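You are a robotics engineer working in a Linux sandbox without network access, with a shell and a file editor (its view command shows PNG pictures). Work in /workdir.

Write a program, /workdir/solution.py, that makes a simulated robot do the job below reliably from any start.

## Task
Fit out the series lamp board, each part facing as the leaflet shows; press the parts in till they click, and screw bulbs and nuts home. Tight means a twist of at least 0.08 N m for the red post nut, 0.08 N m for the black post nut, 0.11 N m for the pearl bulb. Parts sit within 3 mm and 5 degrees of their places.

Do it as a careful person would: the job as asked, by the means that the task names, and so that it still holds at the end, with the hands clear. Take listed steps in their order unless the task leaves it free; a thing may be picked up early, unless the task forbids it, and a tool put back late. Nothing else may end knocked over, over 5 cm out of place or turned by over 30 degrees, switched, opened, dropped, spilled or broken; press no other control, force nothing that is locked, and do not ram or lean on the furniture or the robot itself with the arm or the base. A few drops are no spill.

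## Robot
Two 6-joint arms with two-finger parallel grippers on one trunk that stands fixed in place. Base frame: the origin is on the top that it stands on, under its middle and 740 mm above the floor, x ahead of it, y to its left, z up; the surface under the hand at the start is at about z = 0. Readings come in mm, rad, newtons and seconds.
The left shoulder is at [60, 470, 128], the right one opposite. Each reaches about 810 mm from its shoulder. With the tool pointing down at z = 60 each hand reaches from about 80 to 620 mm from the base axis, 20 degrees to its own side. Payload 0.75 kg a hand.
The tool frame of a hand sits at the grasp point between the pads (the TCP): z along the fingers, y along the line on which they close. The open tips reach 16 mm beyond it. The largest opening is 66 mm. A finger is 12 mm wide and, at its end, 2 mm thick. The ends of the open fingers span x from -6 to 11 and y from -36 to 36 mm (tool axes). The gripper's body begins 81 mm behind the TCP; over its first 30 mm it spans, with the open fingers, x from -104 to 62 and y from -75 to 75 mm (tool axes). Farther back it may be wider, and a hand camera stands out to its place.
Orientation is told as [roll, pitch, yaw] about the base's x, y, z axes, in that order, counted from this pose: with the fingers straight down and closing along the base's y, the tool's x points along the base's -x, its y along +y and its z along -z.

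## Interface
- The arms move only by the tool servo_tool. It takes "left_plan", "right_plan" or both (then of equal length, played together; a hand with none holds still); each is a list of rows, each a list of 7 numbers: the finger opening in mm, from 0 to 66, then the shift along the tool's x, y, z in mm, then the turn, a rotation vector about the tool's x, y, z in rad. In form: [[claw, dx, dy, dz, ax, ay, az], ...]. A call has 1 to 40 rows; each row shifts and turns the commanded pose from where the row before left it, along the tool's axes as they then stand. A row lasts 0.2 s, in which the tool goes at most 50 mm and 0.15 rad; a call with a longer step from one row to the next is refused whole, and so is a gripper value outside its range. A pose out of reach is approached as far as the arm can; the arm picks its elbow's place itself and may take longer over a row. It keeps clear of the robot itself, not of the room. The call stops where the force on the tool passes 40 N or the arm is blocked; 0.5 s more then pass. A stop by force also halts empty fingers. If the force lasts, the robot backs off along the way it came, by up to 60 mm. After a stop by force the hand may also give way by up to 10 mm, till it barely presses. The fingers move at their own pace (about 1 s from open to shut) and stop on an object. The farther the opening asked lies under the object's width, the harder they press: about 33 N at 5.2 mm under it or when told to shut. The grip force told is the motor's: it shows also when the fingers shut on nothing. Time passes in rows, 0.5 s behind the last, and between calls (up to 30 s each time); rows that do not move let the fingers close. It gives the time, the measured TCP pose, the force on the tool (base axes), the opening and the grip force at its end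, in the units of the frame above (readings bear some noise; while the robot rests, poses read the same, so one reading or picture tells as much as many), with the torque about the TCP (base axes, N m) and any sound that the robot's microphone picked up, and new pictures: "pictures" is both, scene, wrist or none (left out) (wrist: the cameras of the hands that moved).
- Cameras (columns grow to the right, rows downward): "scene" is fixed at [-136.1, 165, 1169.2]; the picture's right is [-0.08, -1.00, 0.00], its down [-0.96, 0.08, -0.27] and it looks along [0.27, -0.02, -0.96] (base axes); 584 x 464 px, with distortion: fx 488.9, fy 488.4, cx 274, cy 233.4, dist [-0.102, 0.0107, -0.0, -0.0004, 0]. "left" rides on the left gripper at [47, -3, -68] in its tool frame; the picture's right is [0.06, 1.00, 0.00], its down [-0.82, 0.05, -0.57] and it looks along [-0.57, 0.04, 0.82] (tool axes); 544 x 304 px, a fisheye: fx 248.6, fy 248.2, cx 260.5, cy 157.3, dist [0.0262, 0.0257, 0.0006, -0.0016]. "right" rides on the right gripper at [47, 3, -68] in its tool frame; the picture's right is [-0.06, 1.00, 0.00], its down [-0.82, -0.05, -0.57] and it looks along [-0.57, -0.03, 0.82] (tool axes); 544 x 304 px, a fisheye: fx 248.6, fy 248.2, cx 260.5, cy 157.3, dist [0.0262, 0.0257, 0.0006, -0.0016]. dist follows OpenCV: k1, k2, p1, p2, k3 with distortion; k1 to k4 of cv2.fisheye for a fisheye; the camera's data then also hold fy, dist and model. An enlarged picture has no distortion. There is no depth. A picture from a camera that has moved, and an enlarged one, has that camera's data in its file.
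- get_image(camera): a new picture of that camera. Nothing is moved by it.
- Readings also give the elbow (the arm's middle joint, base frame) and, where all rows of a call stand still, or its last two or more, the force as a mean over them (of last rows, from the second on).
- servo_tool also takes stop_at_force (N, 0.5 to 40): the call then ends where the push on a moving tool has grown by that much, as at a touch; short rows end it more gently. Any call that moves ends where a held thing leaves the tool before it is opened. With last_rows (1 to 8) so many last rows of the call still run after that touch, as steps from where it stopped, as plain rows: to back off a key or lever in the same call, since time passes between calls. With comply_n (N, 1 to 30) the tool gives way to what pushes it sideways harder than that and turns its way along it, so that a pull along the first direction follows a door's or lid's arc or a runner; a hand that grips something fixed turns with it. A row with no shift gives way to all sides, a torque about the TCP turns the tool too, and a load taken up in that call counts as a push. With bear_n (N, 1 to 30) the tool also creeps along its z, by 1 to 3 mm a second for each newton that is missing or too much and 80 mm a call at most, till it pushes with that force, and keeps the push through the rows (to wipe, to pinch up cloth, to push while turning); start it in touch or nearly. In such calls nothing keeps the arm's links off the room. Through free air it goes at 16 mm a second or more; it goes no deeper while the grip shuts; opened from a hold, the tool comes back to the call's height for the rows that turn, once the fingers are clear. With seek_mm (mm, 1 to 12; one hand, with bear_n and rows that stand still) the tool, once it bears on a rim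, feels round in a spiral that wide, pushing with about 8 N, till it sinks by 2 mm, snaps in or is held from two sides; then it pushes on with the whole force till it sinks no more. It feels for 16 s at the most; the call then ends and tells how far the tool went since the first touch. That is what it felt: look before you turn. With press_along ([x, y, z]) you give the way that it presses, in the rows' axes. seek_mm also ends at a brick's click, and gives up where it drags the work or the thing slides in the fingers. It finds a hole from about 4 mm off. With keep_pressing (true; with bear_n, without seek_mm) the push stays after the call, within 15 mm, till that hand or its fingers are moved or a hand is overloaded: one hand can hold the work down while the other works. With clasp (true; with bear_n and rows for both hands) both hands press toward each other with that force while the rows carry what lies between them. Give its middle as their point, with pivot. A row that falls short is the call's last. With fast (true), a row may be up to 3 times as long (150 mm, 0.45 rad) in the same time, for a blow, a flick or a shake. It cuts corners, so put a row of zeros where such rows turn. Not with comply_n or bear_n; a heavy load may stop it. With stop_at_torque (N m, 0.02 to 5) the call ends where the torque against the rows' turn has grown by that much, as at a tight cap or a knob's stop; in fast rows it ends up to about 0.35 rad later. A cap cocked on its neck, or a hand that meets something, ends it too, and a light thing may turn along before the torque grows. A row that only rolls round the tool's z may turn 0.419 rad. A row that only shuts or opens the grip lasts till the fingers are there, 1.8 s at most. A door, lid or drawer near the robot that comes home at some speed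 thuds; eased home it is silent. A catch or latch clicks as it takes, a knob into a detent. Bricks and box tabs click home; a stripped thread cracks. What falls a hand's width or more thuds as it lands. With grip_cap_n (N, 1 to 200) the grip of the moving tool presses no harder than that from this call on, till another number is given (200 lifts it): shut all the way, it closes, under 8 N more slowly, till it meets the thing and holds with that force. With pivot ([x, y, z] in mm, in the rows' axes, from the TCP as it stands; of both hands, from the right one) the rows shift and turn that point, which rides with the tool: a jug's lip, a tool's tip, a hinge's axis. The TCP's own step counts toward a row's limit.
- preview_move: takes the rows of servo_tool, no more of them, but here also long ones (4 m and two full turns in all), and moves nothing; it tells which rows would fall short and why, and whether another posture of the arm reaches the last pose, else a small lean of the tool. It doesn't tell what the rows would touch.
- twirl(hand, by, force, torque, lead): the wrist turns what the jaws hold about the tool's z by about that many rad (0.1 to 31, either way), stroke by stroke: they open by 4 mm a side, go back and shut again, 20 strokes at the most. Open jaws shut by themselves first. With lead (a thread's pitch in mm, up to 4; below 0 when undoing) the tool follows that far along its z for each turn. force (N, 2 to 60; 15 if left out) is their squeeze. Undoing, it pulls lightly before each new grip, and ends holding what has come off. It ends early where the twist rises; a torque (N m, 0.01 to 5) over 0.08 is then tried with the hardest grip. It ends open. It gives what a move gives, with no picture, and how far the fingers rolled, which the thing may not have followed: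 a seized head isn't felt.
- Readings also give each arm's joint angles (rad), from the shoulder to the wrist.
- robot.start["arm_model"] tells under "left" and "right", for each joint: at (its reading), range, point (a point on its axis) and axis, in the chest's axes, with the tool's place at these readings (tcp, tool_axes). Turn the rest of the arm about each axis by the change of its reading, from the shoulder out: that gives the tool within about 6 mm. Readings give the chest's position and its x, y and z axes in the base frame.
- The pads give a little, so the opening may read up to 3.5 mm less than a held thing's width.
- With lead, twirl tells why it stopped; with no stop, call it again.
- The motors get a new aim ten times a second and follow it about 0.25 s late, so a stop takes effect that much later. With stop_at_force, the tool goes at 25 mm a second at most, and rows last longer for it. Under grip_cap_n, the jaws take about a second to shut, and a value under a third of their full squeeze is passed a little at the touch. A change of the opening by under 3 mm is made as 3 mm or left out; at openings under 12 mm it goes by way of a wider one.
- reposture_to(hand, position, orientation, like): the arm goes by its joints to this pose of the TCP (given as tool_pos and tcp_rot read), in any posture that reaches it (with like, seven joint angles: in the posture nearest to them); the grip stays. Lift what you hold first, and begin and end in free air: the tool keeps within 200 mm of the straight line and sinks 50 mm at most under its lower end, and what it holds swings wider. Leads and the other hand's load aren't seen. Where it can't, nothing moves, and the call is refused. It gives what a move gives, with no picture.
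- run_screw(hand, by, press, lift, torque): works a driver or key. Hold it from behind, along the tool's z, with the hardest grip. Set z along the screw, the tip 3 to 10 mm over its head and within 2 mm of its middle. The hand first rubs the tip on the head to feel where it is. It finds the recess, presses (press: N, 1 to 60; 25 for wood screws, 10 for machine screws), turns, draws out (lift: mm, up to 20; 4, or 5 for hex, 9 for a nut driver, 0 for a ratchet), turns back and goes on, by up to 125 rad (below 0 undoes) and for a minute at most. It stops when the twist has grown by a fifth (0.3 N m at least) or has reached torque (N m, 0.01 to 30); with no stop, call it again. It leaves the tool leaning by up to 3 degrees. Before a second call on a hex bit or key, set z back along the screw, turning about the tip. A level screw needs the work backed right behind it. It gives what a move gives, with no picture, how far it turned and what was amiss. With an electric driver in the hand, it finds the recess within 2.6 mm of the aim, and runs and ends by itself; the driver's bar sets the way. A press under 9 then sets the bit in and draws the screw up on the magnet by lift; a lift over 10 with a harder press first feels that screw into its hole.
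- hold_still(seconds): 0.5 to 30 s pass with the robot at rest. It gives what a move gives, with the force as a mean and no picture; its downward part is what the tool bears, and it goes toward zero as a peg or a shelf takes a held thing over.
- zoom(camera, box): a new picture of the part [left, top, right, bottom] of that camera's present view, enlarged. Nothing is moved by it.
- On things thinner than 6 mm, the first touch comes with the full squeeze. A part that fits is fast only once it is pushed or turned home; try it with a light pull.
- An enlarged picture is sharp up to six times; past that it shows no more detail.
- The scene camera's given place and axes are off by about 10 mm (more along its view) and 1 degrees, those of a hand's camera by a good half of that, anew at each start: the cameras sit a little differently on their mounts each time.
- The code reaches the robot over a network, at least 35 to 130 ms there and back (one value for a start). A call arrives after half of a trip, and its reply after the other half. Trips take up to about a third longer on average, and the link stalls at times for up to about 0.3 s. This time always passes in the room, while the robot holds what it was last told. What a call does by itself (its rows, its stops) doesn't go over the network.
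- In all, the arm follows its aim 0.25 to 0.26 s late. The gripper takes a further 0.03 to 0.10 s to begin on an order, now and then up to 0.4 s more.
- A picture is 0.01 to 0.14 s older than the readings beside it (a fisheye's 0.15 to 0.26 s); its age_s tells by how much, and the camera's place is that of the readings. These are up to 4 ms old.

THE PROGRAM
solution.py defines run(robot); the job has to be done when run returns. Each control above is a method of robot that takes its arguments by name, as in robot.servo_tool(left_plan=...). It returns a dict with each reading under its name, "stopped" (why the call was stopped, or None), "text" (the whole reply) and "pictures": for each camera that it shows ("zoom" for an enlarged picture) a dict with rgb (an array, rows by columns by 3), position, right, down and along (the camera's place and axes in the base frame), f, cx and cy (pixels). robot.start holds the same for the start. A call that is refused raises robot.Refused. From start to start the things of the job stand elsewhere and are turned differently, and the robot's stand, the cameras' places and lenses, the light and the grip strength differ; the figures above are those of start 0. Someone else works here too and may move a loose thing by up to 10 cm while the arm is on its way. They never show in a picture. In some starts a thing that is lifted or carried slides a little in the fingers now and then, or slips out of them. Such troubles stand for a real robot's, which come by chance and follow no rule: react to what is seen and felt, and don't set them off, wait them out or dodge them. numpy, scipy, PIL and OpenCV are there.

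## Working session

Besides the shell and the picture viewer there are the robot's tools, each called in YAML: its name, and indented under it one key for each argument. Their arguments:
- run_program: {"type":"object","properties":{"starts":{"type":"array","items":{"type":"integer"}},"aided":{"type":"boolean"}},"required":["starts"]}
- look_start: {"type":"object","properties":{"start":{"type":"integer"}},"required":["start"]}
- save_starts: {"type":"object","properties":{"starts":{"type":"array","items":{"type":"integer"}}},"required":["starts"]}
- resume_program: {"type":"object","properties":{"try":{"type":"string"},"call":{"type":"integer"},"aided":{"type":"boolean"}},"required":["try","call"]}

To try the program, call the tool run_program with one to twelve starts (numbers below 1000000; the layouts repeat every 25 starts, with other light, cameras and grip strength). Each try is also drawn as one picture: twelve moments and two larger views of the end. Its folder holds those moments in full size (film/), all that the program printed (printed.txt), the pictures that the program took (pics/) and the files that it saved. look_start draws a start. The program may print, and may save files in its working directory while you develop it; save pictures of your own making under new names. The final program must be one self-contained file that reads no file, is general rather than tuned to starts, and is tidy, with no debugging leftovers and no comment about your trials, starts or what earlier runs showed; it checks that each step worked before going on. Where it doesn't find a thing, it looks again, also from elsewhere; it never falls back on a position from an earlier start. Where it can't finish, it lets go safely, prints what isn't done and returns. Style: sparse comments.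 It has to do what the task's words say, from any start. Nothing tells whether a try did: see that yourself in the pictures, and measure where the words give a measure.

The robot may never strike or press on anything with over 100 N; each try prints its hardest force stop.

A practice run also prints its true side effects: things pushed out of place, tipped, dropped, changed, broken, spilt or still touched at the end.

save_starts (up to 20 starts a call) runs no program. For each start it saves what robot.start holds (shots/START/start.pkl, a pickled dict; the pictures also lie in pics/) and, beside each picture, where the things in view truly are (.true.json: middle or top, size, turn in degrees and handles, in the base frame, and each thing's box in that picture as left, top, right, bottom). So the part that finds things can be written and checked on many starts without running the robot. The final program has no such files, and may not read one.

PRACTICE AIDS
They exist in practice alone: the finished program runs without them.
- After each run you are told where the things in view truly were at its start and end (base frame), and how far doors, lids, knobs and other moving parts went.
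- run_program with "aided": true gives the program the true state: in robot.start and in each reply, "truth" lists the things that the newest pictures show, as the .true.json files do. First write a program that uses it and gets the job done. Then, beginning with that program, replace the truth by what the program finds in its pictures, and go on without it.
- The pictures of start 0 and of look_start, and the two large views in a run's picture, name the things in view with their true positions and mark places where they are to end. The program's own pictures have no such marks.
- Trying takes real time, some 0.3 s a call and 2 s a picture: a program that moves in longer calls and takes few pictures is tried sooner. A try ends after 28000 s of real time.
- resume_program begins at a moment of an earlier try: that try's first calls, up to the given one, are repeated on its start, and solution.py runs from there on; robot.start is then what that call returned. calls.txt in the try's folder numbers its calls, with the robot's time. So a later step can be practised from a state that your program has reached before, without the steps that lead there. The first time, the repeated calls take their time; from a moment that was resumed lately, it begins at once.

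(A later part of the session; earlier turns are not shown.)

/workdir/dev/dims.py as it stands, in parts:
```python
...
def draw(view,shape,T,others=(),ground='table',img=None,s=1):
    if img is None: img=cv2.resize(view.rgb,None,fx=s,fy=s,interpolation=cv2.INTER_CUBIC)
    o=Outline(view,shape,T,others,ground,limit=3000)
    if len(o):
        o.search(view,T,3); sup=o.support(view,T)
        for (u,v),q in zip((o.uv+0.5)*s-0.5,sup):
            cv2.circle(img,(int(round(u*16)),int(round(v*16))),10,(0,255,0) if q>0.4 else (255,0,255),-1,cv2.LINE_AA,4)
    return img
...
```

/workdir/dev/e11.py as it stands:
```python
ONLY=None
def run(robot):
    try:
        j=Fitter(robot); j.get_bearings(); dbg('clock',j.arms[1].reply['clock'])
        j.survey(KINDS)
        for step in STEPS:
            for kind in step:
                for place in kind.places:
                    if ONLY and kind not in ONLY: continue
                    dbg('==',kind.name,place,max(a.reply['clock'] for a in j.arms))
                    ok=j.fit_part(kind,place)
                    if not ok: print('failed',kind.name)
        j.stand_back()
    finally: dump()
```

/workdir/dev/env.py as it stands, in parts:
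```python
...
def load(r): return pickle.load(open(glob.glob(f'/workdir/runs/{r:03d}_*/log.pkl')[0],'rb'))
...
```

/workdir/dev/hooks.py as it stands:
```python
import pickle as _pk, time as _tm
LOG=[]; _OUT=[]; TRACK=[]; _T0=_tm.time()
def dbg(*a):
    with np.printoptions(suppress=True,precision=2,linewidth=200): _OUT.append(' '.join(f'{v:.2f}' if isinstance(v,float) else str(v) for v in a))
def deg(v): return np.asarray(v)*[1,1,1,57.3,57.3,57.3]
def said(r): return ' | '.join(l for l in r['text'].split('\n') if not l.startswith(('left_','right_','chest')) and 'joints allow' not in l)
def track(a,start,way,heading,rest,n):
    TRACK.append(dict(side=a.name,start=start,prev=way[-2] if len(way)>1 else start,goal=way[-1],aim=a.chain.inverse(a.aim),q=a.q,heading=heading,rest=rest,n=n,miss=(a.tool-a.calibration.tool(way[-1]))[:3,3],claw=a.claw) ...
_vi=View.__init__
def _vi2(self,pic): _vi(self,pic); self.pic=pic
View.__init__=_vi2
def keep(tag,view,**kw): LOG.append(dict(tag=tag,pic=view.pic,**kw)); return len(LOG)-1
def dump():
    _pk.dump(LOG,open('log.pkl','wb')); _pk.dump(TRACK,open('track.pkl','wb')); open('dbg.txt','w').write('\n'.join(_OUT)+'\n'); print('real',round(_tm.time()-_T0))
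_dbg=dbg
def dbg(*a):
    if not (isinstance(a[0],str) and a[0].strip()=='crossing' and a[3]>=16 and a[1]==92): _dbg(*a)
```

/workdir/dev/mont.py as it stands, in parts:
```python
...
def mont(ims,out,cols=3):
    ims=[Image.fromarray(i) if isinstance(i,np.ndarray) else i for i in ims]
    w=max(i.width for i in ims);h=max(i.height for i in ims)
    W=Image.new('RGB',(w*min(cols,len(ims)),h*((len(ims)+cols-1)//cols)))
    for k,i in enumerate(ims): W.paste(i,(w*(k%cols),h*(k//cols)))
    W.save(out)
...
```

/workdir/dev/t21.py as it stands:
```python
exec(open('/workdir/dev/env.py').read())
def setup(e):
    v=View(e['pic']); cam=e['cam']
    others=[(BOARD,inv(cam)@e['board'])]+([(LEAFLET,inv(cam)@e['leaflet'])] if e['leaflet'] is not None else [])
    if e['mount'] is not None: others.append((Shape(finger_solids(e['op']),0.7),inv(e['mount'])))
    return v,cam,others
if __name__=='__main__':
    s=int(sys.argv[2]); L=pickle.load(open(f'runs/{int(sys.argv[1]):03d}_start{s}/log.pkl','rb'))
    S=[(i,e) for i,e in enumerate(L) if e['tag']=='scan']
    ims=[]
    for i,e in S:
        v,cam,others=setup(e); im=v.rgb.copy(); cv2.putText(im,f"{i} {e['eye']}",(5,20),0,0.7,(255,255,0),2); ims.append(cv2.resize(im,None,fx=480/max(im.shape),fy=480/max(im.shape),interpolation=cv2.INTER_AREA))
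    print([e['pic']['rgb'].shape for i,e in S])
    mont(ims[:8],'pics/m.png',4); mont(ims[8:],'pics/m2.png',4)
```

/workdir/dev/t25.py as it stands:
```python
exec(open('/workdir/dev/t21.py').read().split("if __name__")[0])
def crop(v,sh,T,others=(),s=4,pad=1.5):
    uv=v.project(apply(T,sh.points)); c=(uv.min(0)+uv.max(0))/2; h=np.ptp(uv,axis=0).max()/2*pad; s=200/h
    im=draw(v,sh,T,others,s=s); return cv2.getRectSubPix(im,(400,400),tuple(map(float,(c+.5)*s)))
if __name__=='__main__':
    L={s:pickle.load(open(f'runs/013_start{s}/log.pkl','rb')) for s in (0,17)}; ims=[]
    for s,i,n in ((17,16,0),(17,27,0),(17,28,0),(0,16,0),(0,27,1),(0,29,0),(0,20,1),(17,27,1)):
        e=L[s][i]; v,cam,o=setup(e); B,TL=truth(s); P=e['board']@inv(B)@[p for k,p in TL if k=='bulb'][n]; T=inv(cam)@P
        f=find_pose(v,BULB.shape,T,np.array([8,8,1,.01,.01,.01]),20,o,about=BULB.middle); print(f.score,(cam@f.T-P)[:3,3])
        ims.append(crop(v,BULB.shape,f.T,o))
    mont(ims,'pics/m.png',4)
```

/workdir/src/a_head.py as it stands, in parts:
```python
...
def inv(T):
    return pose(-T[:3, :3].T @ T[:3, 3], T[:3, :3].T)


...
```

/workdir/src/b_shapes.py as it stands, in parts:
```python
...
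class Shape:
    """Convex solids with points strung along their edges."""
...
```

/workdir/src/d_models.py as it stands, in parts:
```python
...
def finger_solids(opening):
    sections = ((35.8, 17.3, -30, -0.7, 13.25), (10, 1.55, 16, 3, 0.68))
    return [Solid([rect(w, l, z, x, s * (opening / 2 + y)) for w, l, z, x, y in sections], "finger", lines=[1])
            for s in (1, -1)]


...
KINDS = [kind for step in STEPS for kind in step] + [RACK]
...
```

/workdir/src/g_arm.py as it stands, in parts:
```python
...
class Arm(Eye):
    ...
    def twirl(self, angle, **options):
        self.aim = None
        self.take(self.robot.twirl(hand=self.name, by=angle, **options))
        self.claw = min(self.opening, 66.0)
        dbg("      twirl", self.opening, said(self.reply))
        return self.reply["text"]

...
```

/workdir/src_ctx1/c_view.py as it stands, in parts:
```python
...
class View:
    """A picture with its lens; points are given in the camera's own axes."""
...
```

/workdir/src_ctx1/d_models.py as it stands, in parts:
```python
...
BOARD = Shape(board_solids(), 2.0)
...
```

View /workdir/runs/014_start3/film.png

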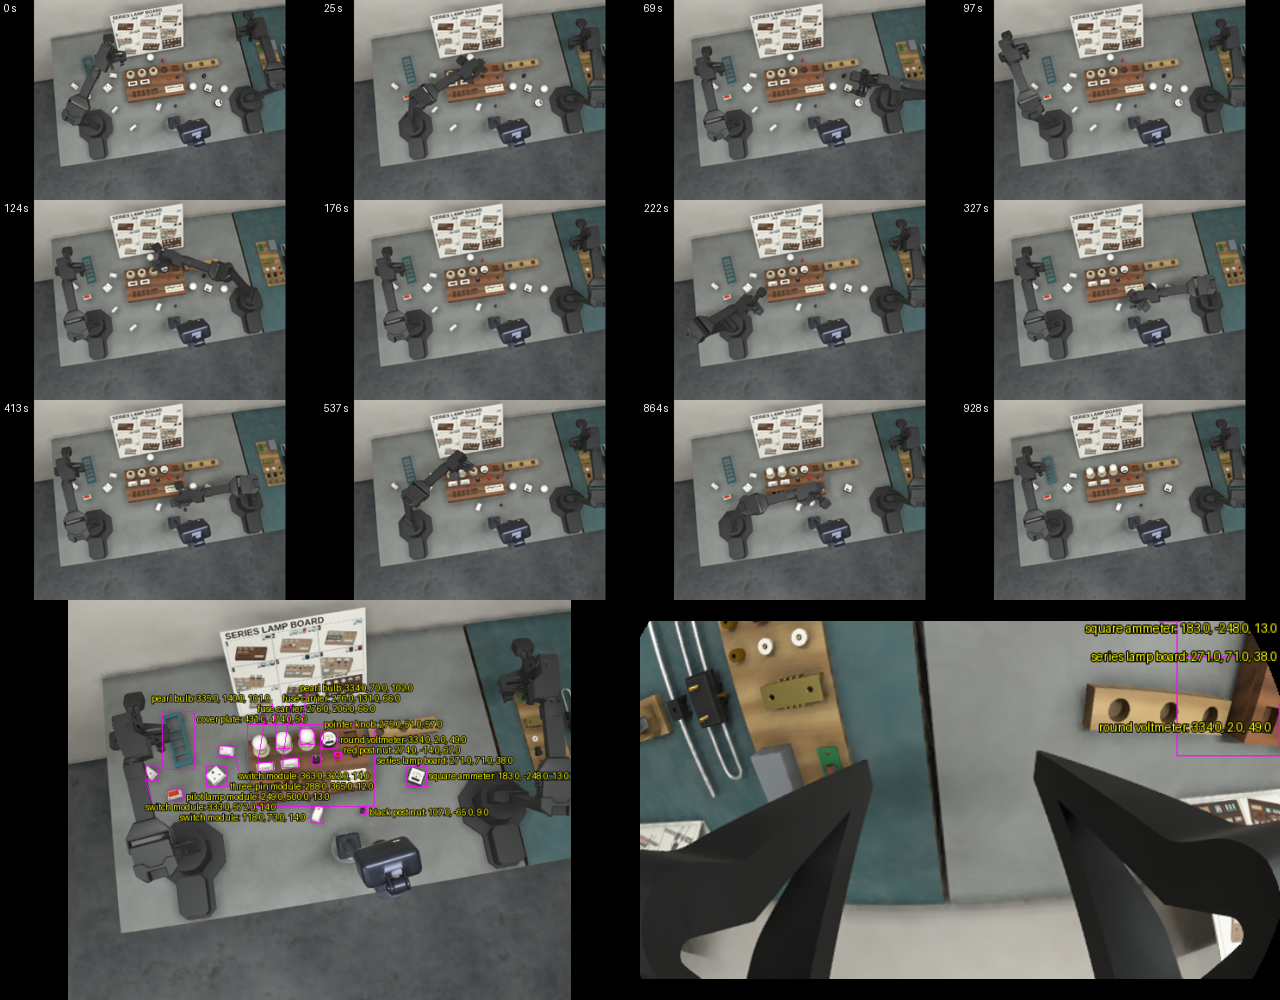

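```bash
cd /workdir && cut -c1-330 runs/014_start3/dbg.txt | grep -v "seen scene" | tail -n +231; python3 - <<'E'
exec(open('/workdir/dev/t25.py').read().split("if __name__=='__main__':\n    L=")[0])
L=load(14); ims=[]
K={k.name:k for k in KINDS}
print([(i,e['tag']) for i,e in enumerate(L) if e['tag']=='after'])
def oth(e): return [(Shape(finger_solids(e['op']),0.7),inv(e['mount']))]
for i in (36,42,48,54,53,51,90,96):
    e=L[i]; v=View(e['pic']); ims.append(crop(v,K[e['kind']].shape,e['T'],oth(e),pad=1.3))
mont(ims,'pics/m.png',4)
ims=[draw(View(L[i]['pic']),BOARD,L[i]['T'],oth(L[i]),s=1.8) for i in (55,25,37,49)]
mont(ims,'pics/m2.png',2)
E
```

```text
      tool [   1.19    0.06   86.18    4.08    1.35 -177.1 ]
    let go [-0.2  0.1 -0.3]
== bulb (0, 63) 818.00
  route right [120. -20.] 8.98 lean 0 w 45 d 10 at [ 197.87 -166.92] 171.33
      crossing 150 0 20.00 20
    part 103 0.79 0.79 [ 0.86  0.06  2.11 -0.03 -0.39  0.  ]
    near 105 0.73 [-0.37 -0.58 -0.3   0.09 -0.03 -0.  ]
      settled 2 [-0.16 -0.35  0.24]
    grip 42.40 45 32.80
    held 106 0.53 in tool [ 0.95  0.3   1.1   0.8  -0.65  0.  ] H [ 0.44 -0.51 59.36]
      bear 3 [0.3, 0.2, 3.7] clock: 846.0
    down [120.67 -20.     1.28] 0.27
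    let go [-0.21 -0.48 -2.43]
  route left final 5.78 lean 0 w 45 d 10 at [120.67 -20.  ] 150.21
    part 107 0.80 0.80 [-0.4   1.    1.94  0.08  0.39  0.  ]
    near 109 0.71 [ 0.64 -0.17 -0.24 -0.07  0.03 -0.  ]
      settled 0 [-0.84 -0.21  0.22]
    grip 41.90 45 32.60
      crossing 125 0 20.00 13
    held 110 0.50 in tool [ 0.72  0.7  -1.75  1.72 -0.49 -0.  ] H [-0.45 -1.04 56.5 ]
    board 111 0.79 619 [ 1.1   0.11  0.55  0.06  0.23 -0.17]
      settled 5 [ 0.97 -0.08  0.87]
    offered [ 0.63 -0.74 78.13 -0.5   0.29  0.05]
      bear 5 [5.9, -9.0, 11.2] clock: 883.7
      at [-0.77 -0.41 66.02  0.36 -0.02  0.05] tool [ -0.54  -1.   122.53   1.32   0.87  67.78]
      twirl 43.30 clock: 917.8 | fingers rolled: 2.496 | strokes: 5 | stopped: the arm has no room for the strokes
      tool [ -0.22  -1.36 125.43  -1.13   1.09 -79.82]
    let go [ 0.09  0.08 -2.3 ]
      crossing 150 0 20.00 30
[(26, 'after'), (32, 'after'), (38, 'after'), (44, 'after'), (50, 'after'), (92, 'after'), (102, 'after'), (112, 'after')]
```

View /workdir/pics/m.png

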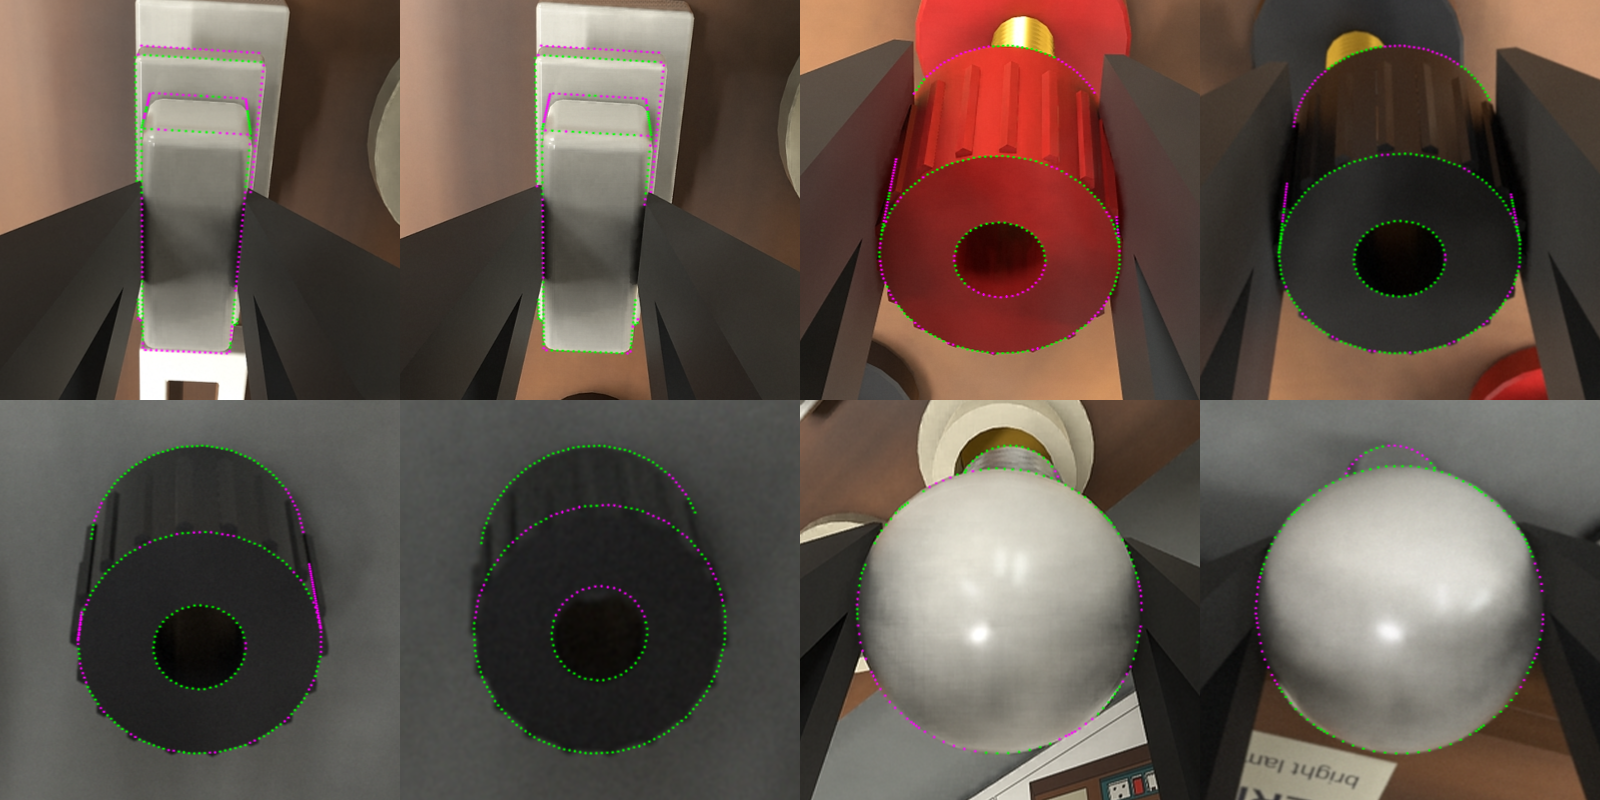

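View /workdir/pics/m2.png

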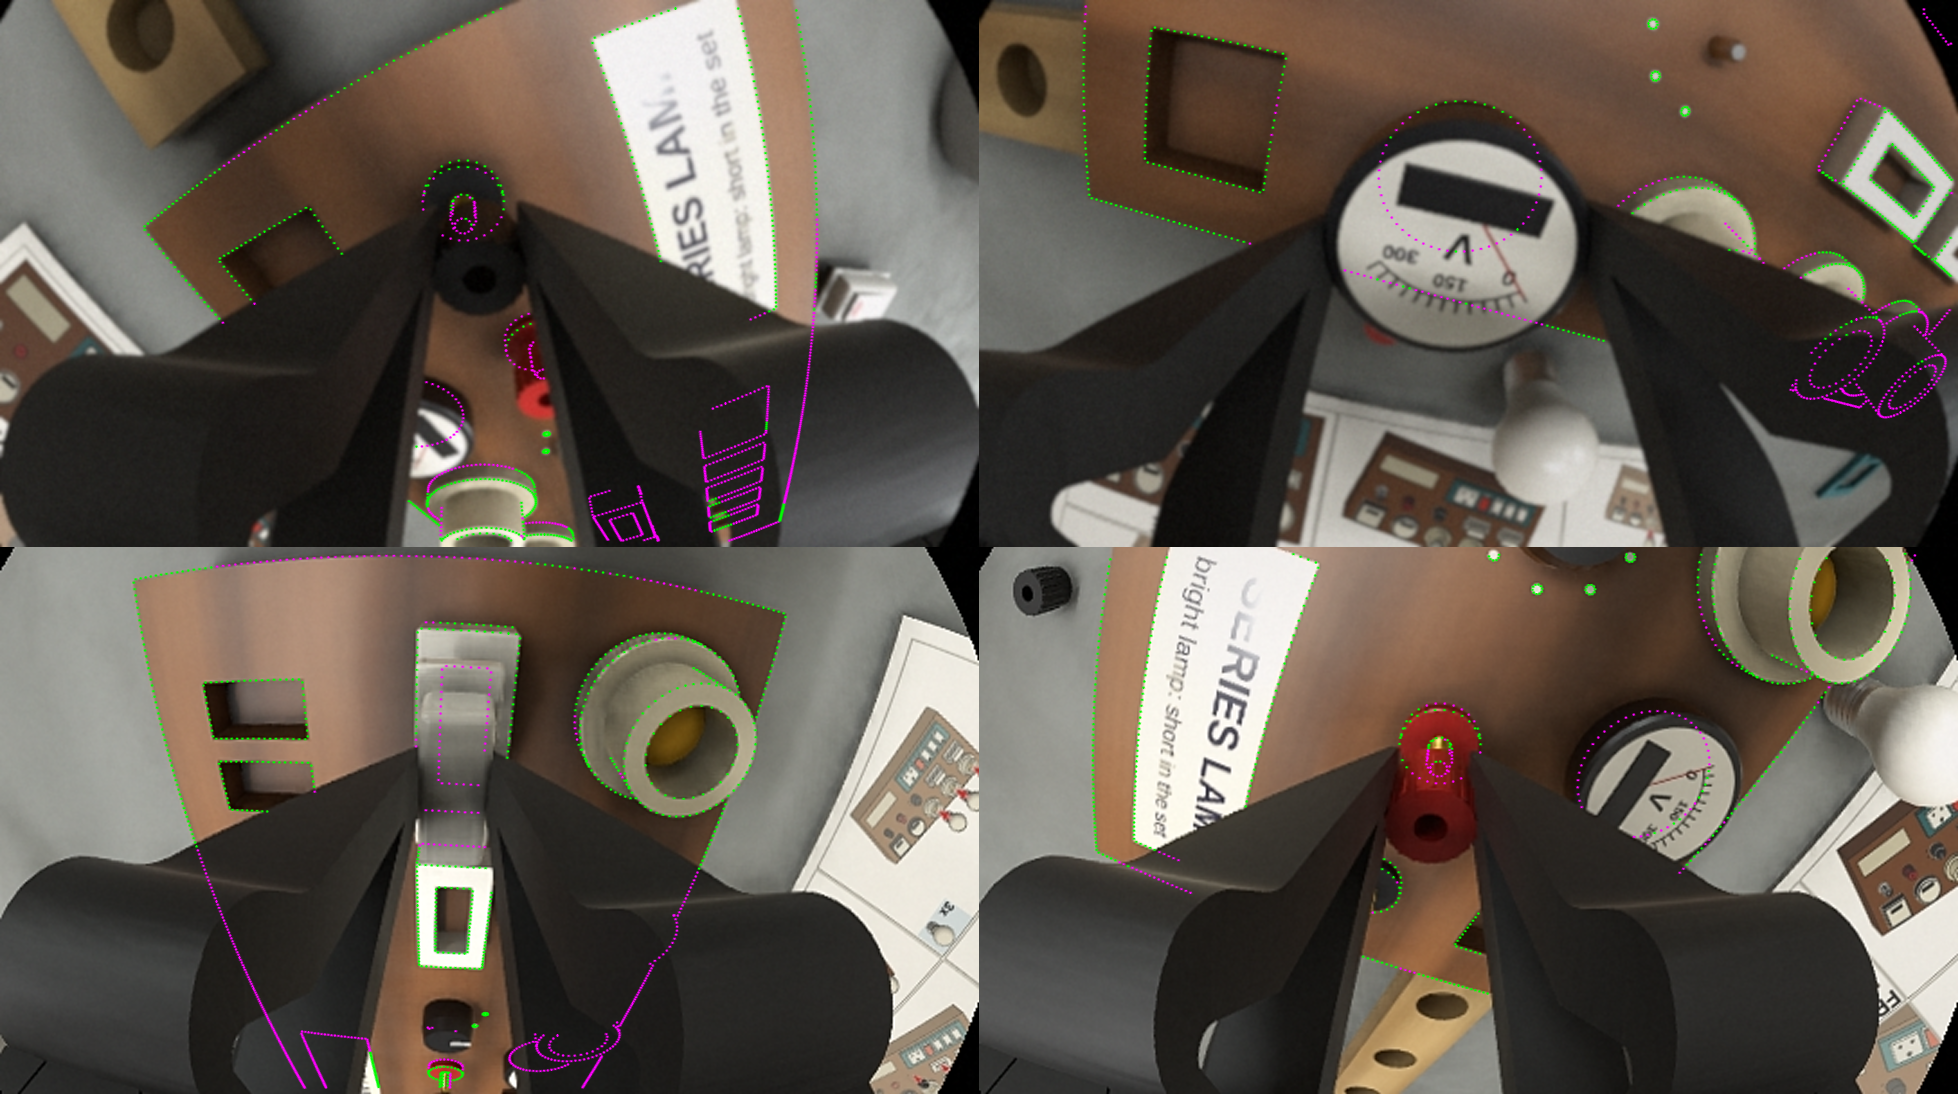

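```bash
cd /workdir && grep -n -B3 twirl runs/014_start3/calls.txt | head -30; cat > solution.py <<'E'
import numpy as np
def show(robot,r,tag):
    t=robot.get_image(camera='scene'); tr=t.get('truth'); tr=tr['things'] if isinstance(tr,dict) else tr
    n=[(x['centre'],x['yaw'],x['tilt']) for x in tr if x['name']=='red post nut']
    print(tag,r['clock'],np.round(r['left_tool_pos'],1),'J6',r['left_joint angles'][-1],'op',r['left_opening'],'tq',r['left_ft_torque'],n,'|',' | '.join(l for l in r['text'].split('\n') if not l.startswith(('left_','right_','chest','clock','truth')))[:300])
def run(robot):
    show(robot,robot.start,'start')
    for by in (1.5,6,12,31):
        show(robot,robot.twirl(hand='left',by=by,force=15,torque=0.13,lead=1.0),f'twirl {by}')
E
```

```text
139-139 272.9 s servo_tool
140-140 275.1 s servo_tool
141-141 275.9 s reposture_to
142:142 308.5 s twirl
--
268-268 499.2 s servo_tool
269-269 501.4 s servo_tool
270-270 502.3 s reposture_to
271:271 537.5 s twirl
--
308-308 612.8 s servo_tool
309-309 615.0 s servo_tool
310-310 615.9 s reposture_to
311:311 679.7 s twirl
312:312 757.9 s twirl
313:313 814.8 s twirl
--
349-349 881.5 s servo_tool
350-350 883.7 s servo_tool
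351-351 884.5 s reposture_to
352:352 917.8 s twirl
```

resume_program:
  try: "014_start3"
  call: 141
  aided: true

```text
start 3: the program ran to its end; ended at 409 s after 9 calls; force stops 0; side effects: none; picture: runs/015_start3/film.png
truly, at the start (base frame, mm): series lamp board middle [271.0, 71.0, 38.0], turned -90.0 degrees; switch module middle [333.0, 572.0, 14.0], turned 132.0 degrees; switch module middle [363.0, 322.0, 14.0], turned -17.0 degrees; switch module middle [118.0, 73.0, 14.0], turned -119.0 degrees; pilot lamp module middle [249.0, 500.0, 13.0], turned 6.0 degrees; three-pin module middle [288.0, 365.0, 12.0], turned -55.0 degrees; cover plate middle [431.0, 474.0, 5.0], turned 8.0 degrees; round voltmeter middle [81.0, -292.0, 13.0], turned 9.0 degrees; square ammeter middle [183.0, -248.0, 13.0], turned -120.0 degrees; fuse carrier middle [17.0, 245.0, 15.0], turned 122.0 degrees; fuse carrier middle [143.0, 339.0, 15.0], turned 130.0 degrees; pointer knob middle [269.0, -243.0, 9.0], turned 79.0 degrees; red post nut middle [416.0, -1.0, 9.0], turned 154.0 degrees; black post nut middle [107.0, -29.0, 9.0], turned -150.0 degrees; pearl bulb middle [429.0, 73.0, 38.0], turned -121.0 degrees; pearl bulb middle [202.0, -152.0, 38.0], turned -105.0 degrees
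truly, at the end (base frame, mm): series lamp board middle [271.0, 72.0, 38.0], turned -91.0 degrees; switch module middle [333.0, 572.0, 14.0], turned 132.0 degrees; switch module middle [363.0, 322.0, 14.0], turned -17.0 degrees; switch module middle [118.0, 73.0, 14.0], turned -119.0 degrees; pilot lamp module middle [249.0, 500.0, 13.0], turned 6.0 degrees; three-pin module middle [288.0, 365.0, 12.0], turned -55.0 degrees; cover plate middle [431.0, 474.0, 5.0], turned 8.0 degrees; round voltmeter middle [333.0, 3.0, 49.0], turned -88.0 degrees; square ammeter middle [183.0, -248.0, 13.0], turned -120.0 degrees; fuse carrier middle [276.0, 206.0, 66.0], turned 89.0 degrees; fuse carrier middle [275.0, 131.0, 66.0], turned 89.0 degrees; pointer knob middle [275.0, 52.0, 57.0], turned -90.0 degrees; red post nut middle [274.0, -13.0, 67.0], turned -56.0 degrees; black post nut middle [107.0, -29.0, 9.0], turned -150.0 degrees; pearl bulb middle [429.0, 73.0, 38.0], turned -121.0 degrees; pearl bulb middle [202.0, -152.0, 38.0], turned -105.0 degrees
start 275.9 [274.6 -12.4  75.7] J6 0.024 op 14.7 tq [0.05, 0.07, 0.0] [([274.0, -14.0, 68.0], 91.0, 0)] | 
twirl 1.5 283.2 [275.4 -11.9  72.4] J6 -1.473 op 25.1 tq [0.04, 0.05, 0.05] [([274.0, -14.0, 67.0], 5.0, 0)] | fingers rolled: 1.501 | strokes: 2
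twirl 6 319.2 [274.3 -12.2  77. ] J6 -2.773 op 16.0 tq [-0.39, -0.16, 0.07] [([274.0, -13.0, 67.0], -56.0, 0)] | fingers rolled: 1.1 | strokes: 4 | stopped: the arm has no room for the strokes
twirl 12 344.7 [273.9 -11.7  71.2] J6 -3.054 op 16.2 tq [-0.07, 0.15, -0.01] [([274.0, -13.0, 67.0], -57.0, 0)] | fingers rolled: 0.052 | strokes: 3 | stopped: the arm has no room for the strokes
twirl 31 408.6 [271.7 -13.5  68.7] J6 -3.054 op 65.9 tq [0.19, 0.17, 0.04] [([274.0, -13.0, 67.0], -56.0, 0)] | fingers rolled: 0.052 | strokes: 3
```

```bash
cd /workdir && ls runs/015_start3 runs/015_start3/film runs/015_start3/pics; cat runs/015_start3/calls.txt | tail -12
```

```text
runs/015_start3:
calls.txt
film
film.png
pics
printed.txt
solution.py

runs/015_start3/film:
00_0s.png
01_33s.png
02_56s.png
03_82s.png
04_109s.png
05_130s.png
06_166s.png
07_196s.png
08_248s.png
09_283s.png
10_345s.png
11_409s.png

runs/015_start3/pics:
174_scene.json
174_scene.png
176_scene.json
176_scene.png
179_scene.json
179_scene.png
182_scene.json
182_scene.png
185_scene.json
185_scene.png
139 272.9 s servo_tool
140 275.1 s servo_tool
141 275.9 s reposture_to
142 276.0 s get_image
143 283.2 s twirl
144 283.3 s get_image
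145 319.2 s twirl
146 319.3 s get_image
147 344.7 s twirl
148 344.8 s get_image
149 408.6 s twirl
150 408.7 s get_image
```

View /workdir/runs/015_start3/film.png

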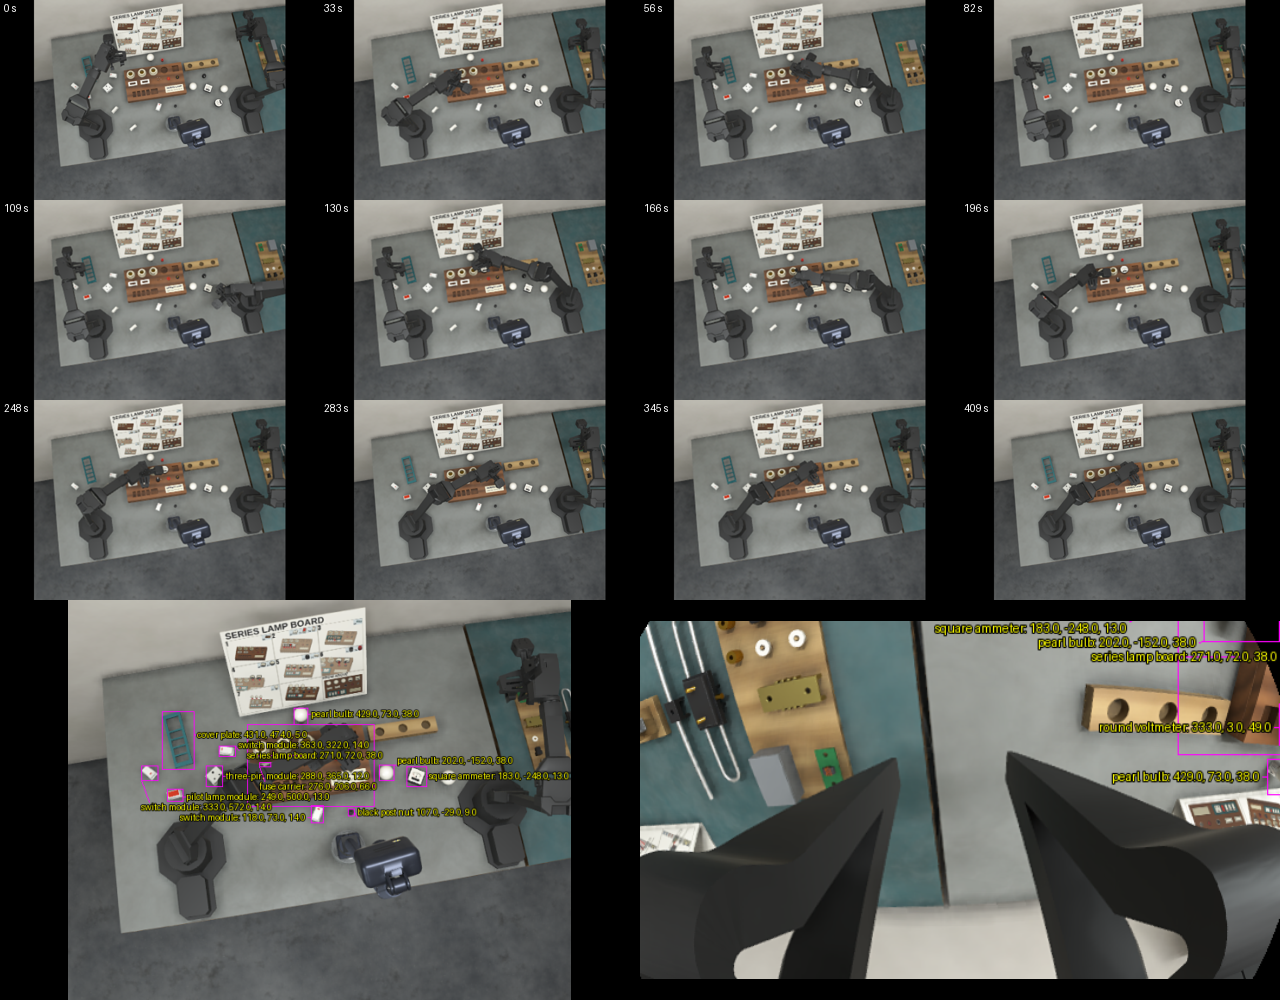

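```bash
cd /workdir && wc -l src/*.py dev/hooks.py dev/e11.py && cat mk.sh
```

```text
   74 src/a_head.py
   97 src/b_shapes.py
  237 src/c_view.py
  145 src/d_models.py
   39 src/e_kin.py
   68 src/f_calib.py
  228 src/g_arm.py
   67 src/h_room.py
  195 src/i_detect.py
  185 src/j_plan.py
  197 src/k_job.py
  243 src/l_work.py
   17 dev/hooks.py
   14 dev/e11.py
 1806 total
#!/bin/bash
cat src/[a-y]_*.py dev/hooks.py "$@" > solution.py; python3 -m py_compile solution.py && wc -l solution.py
```

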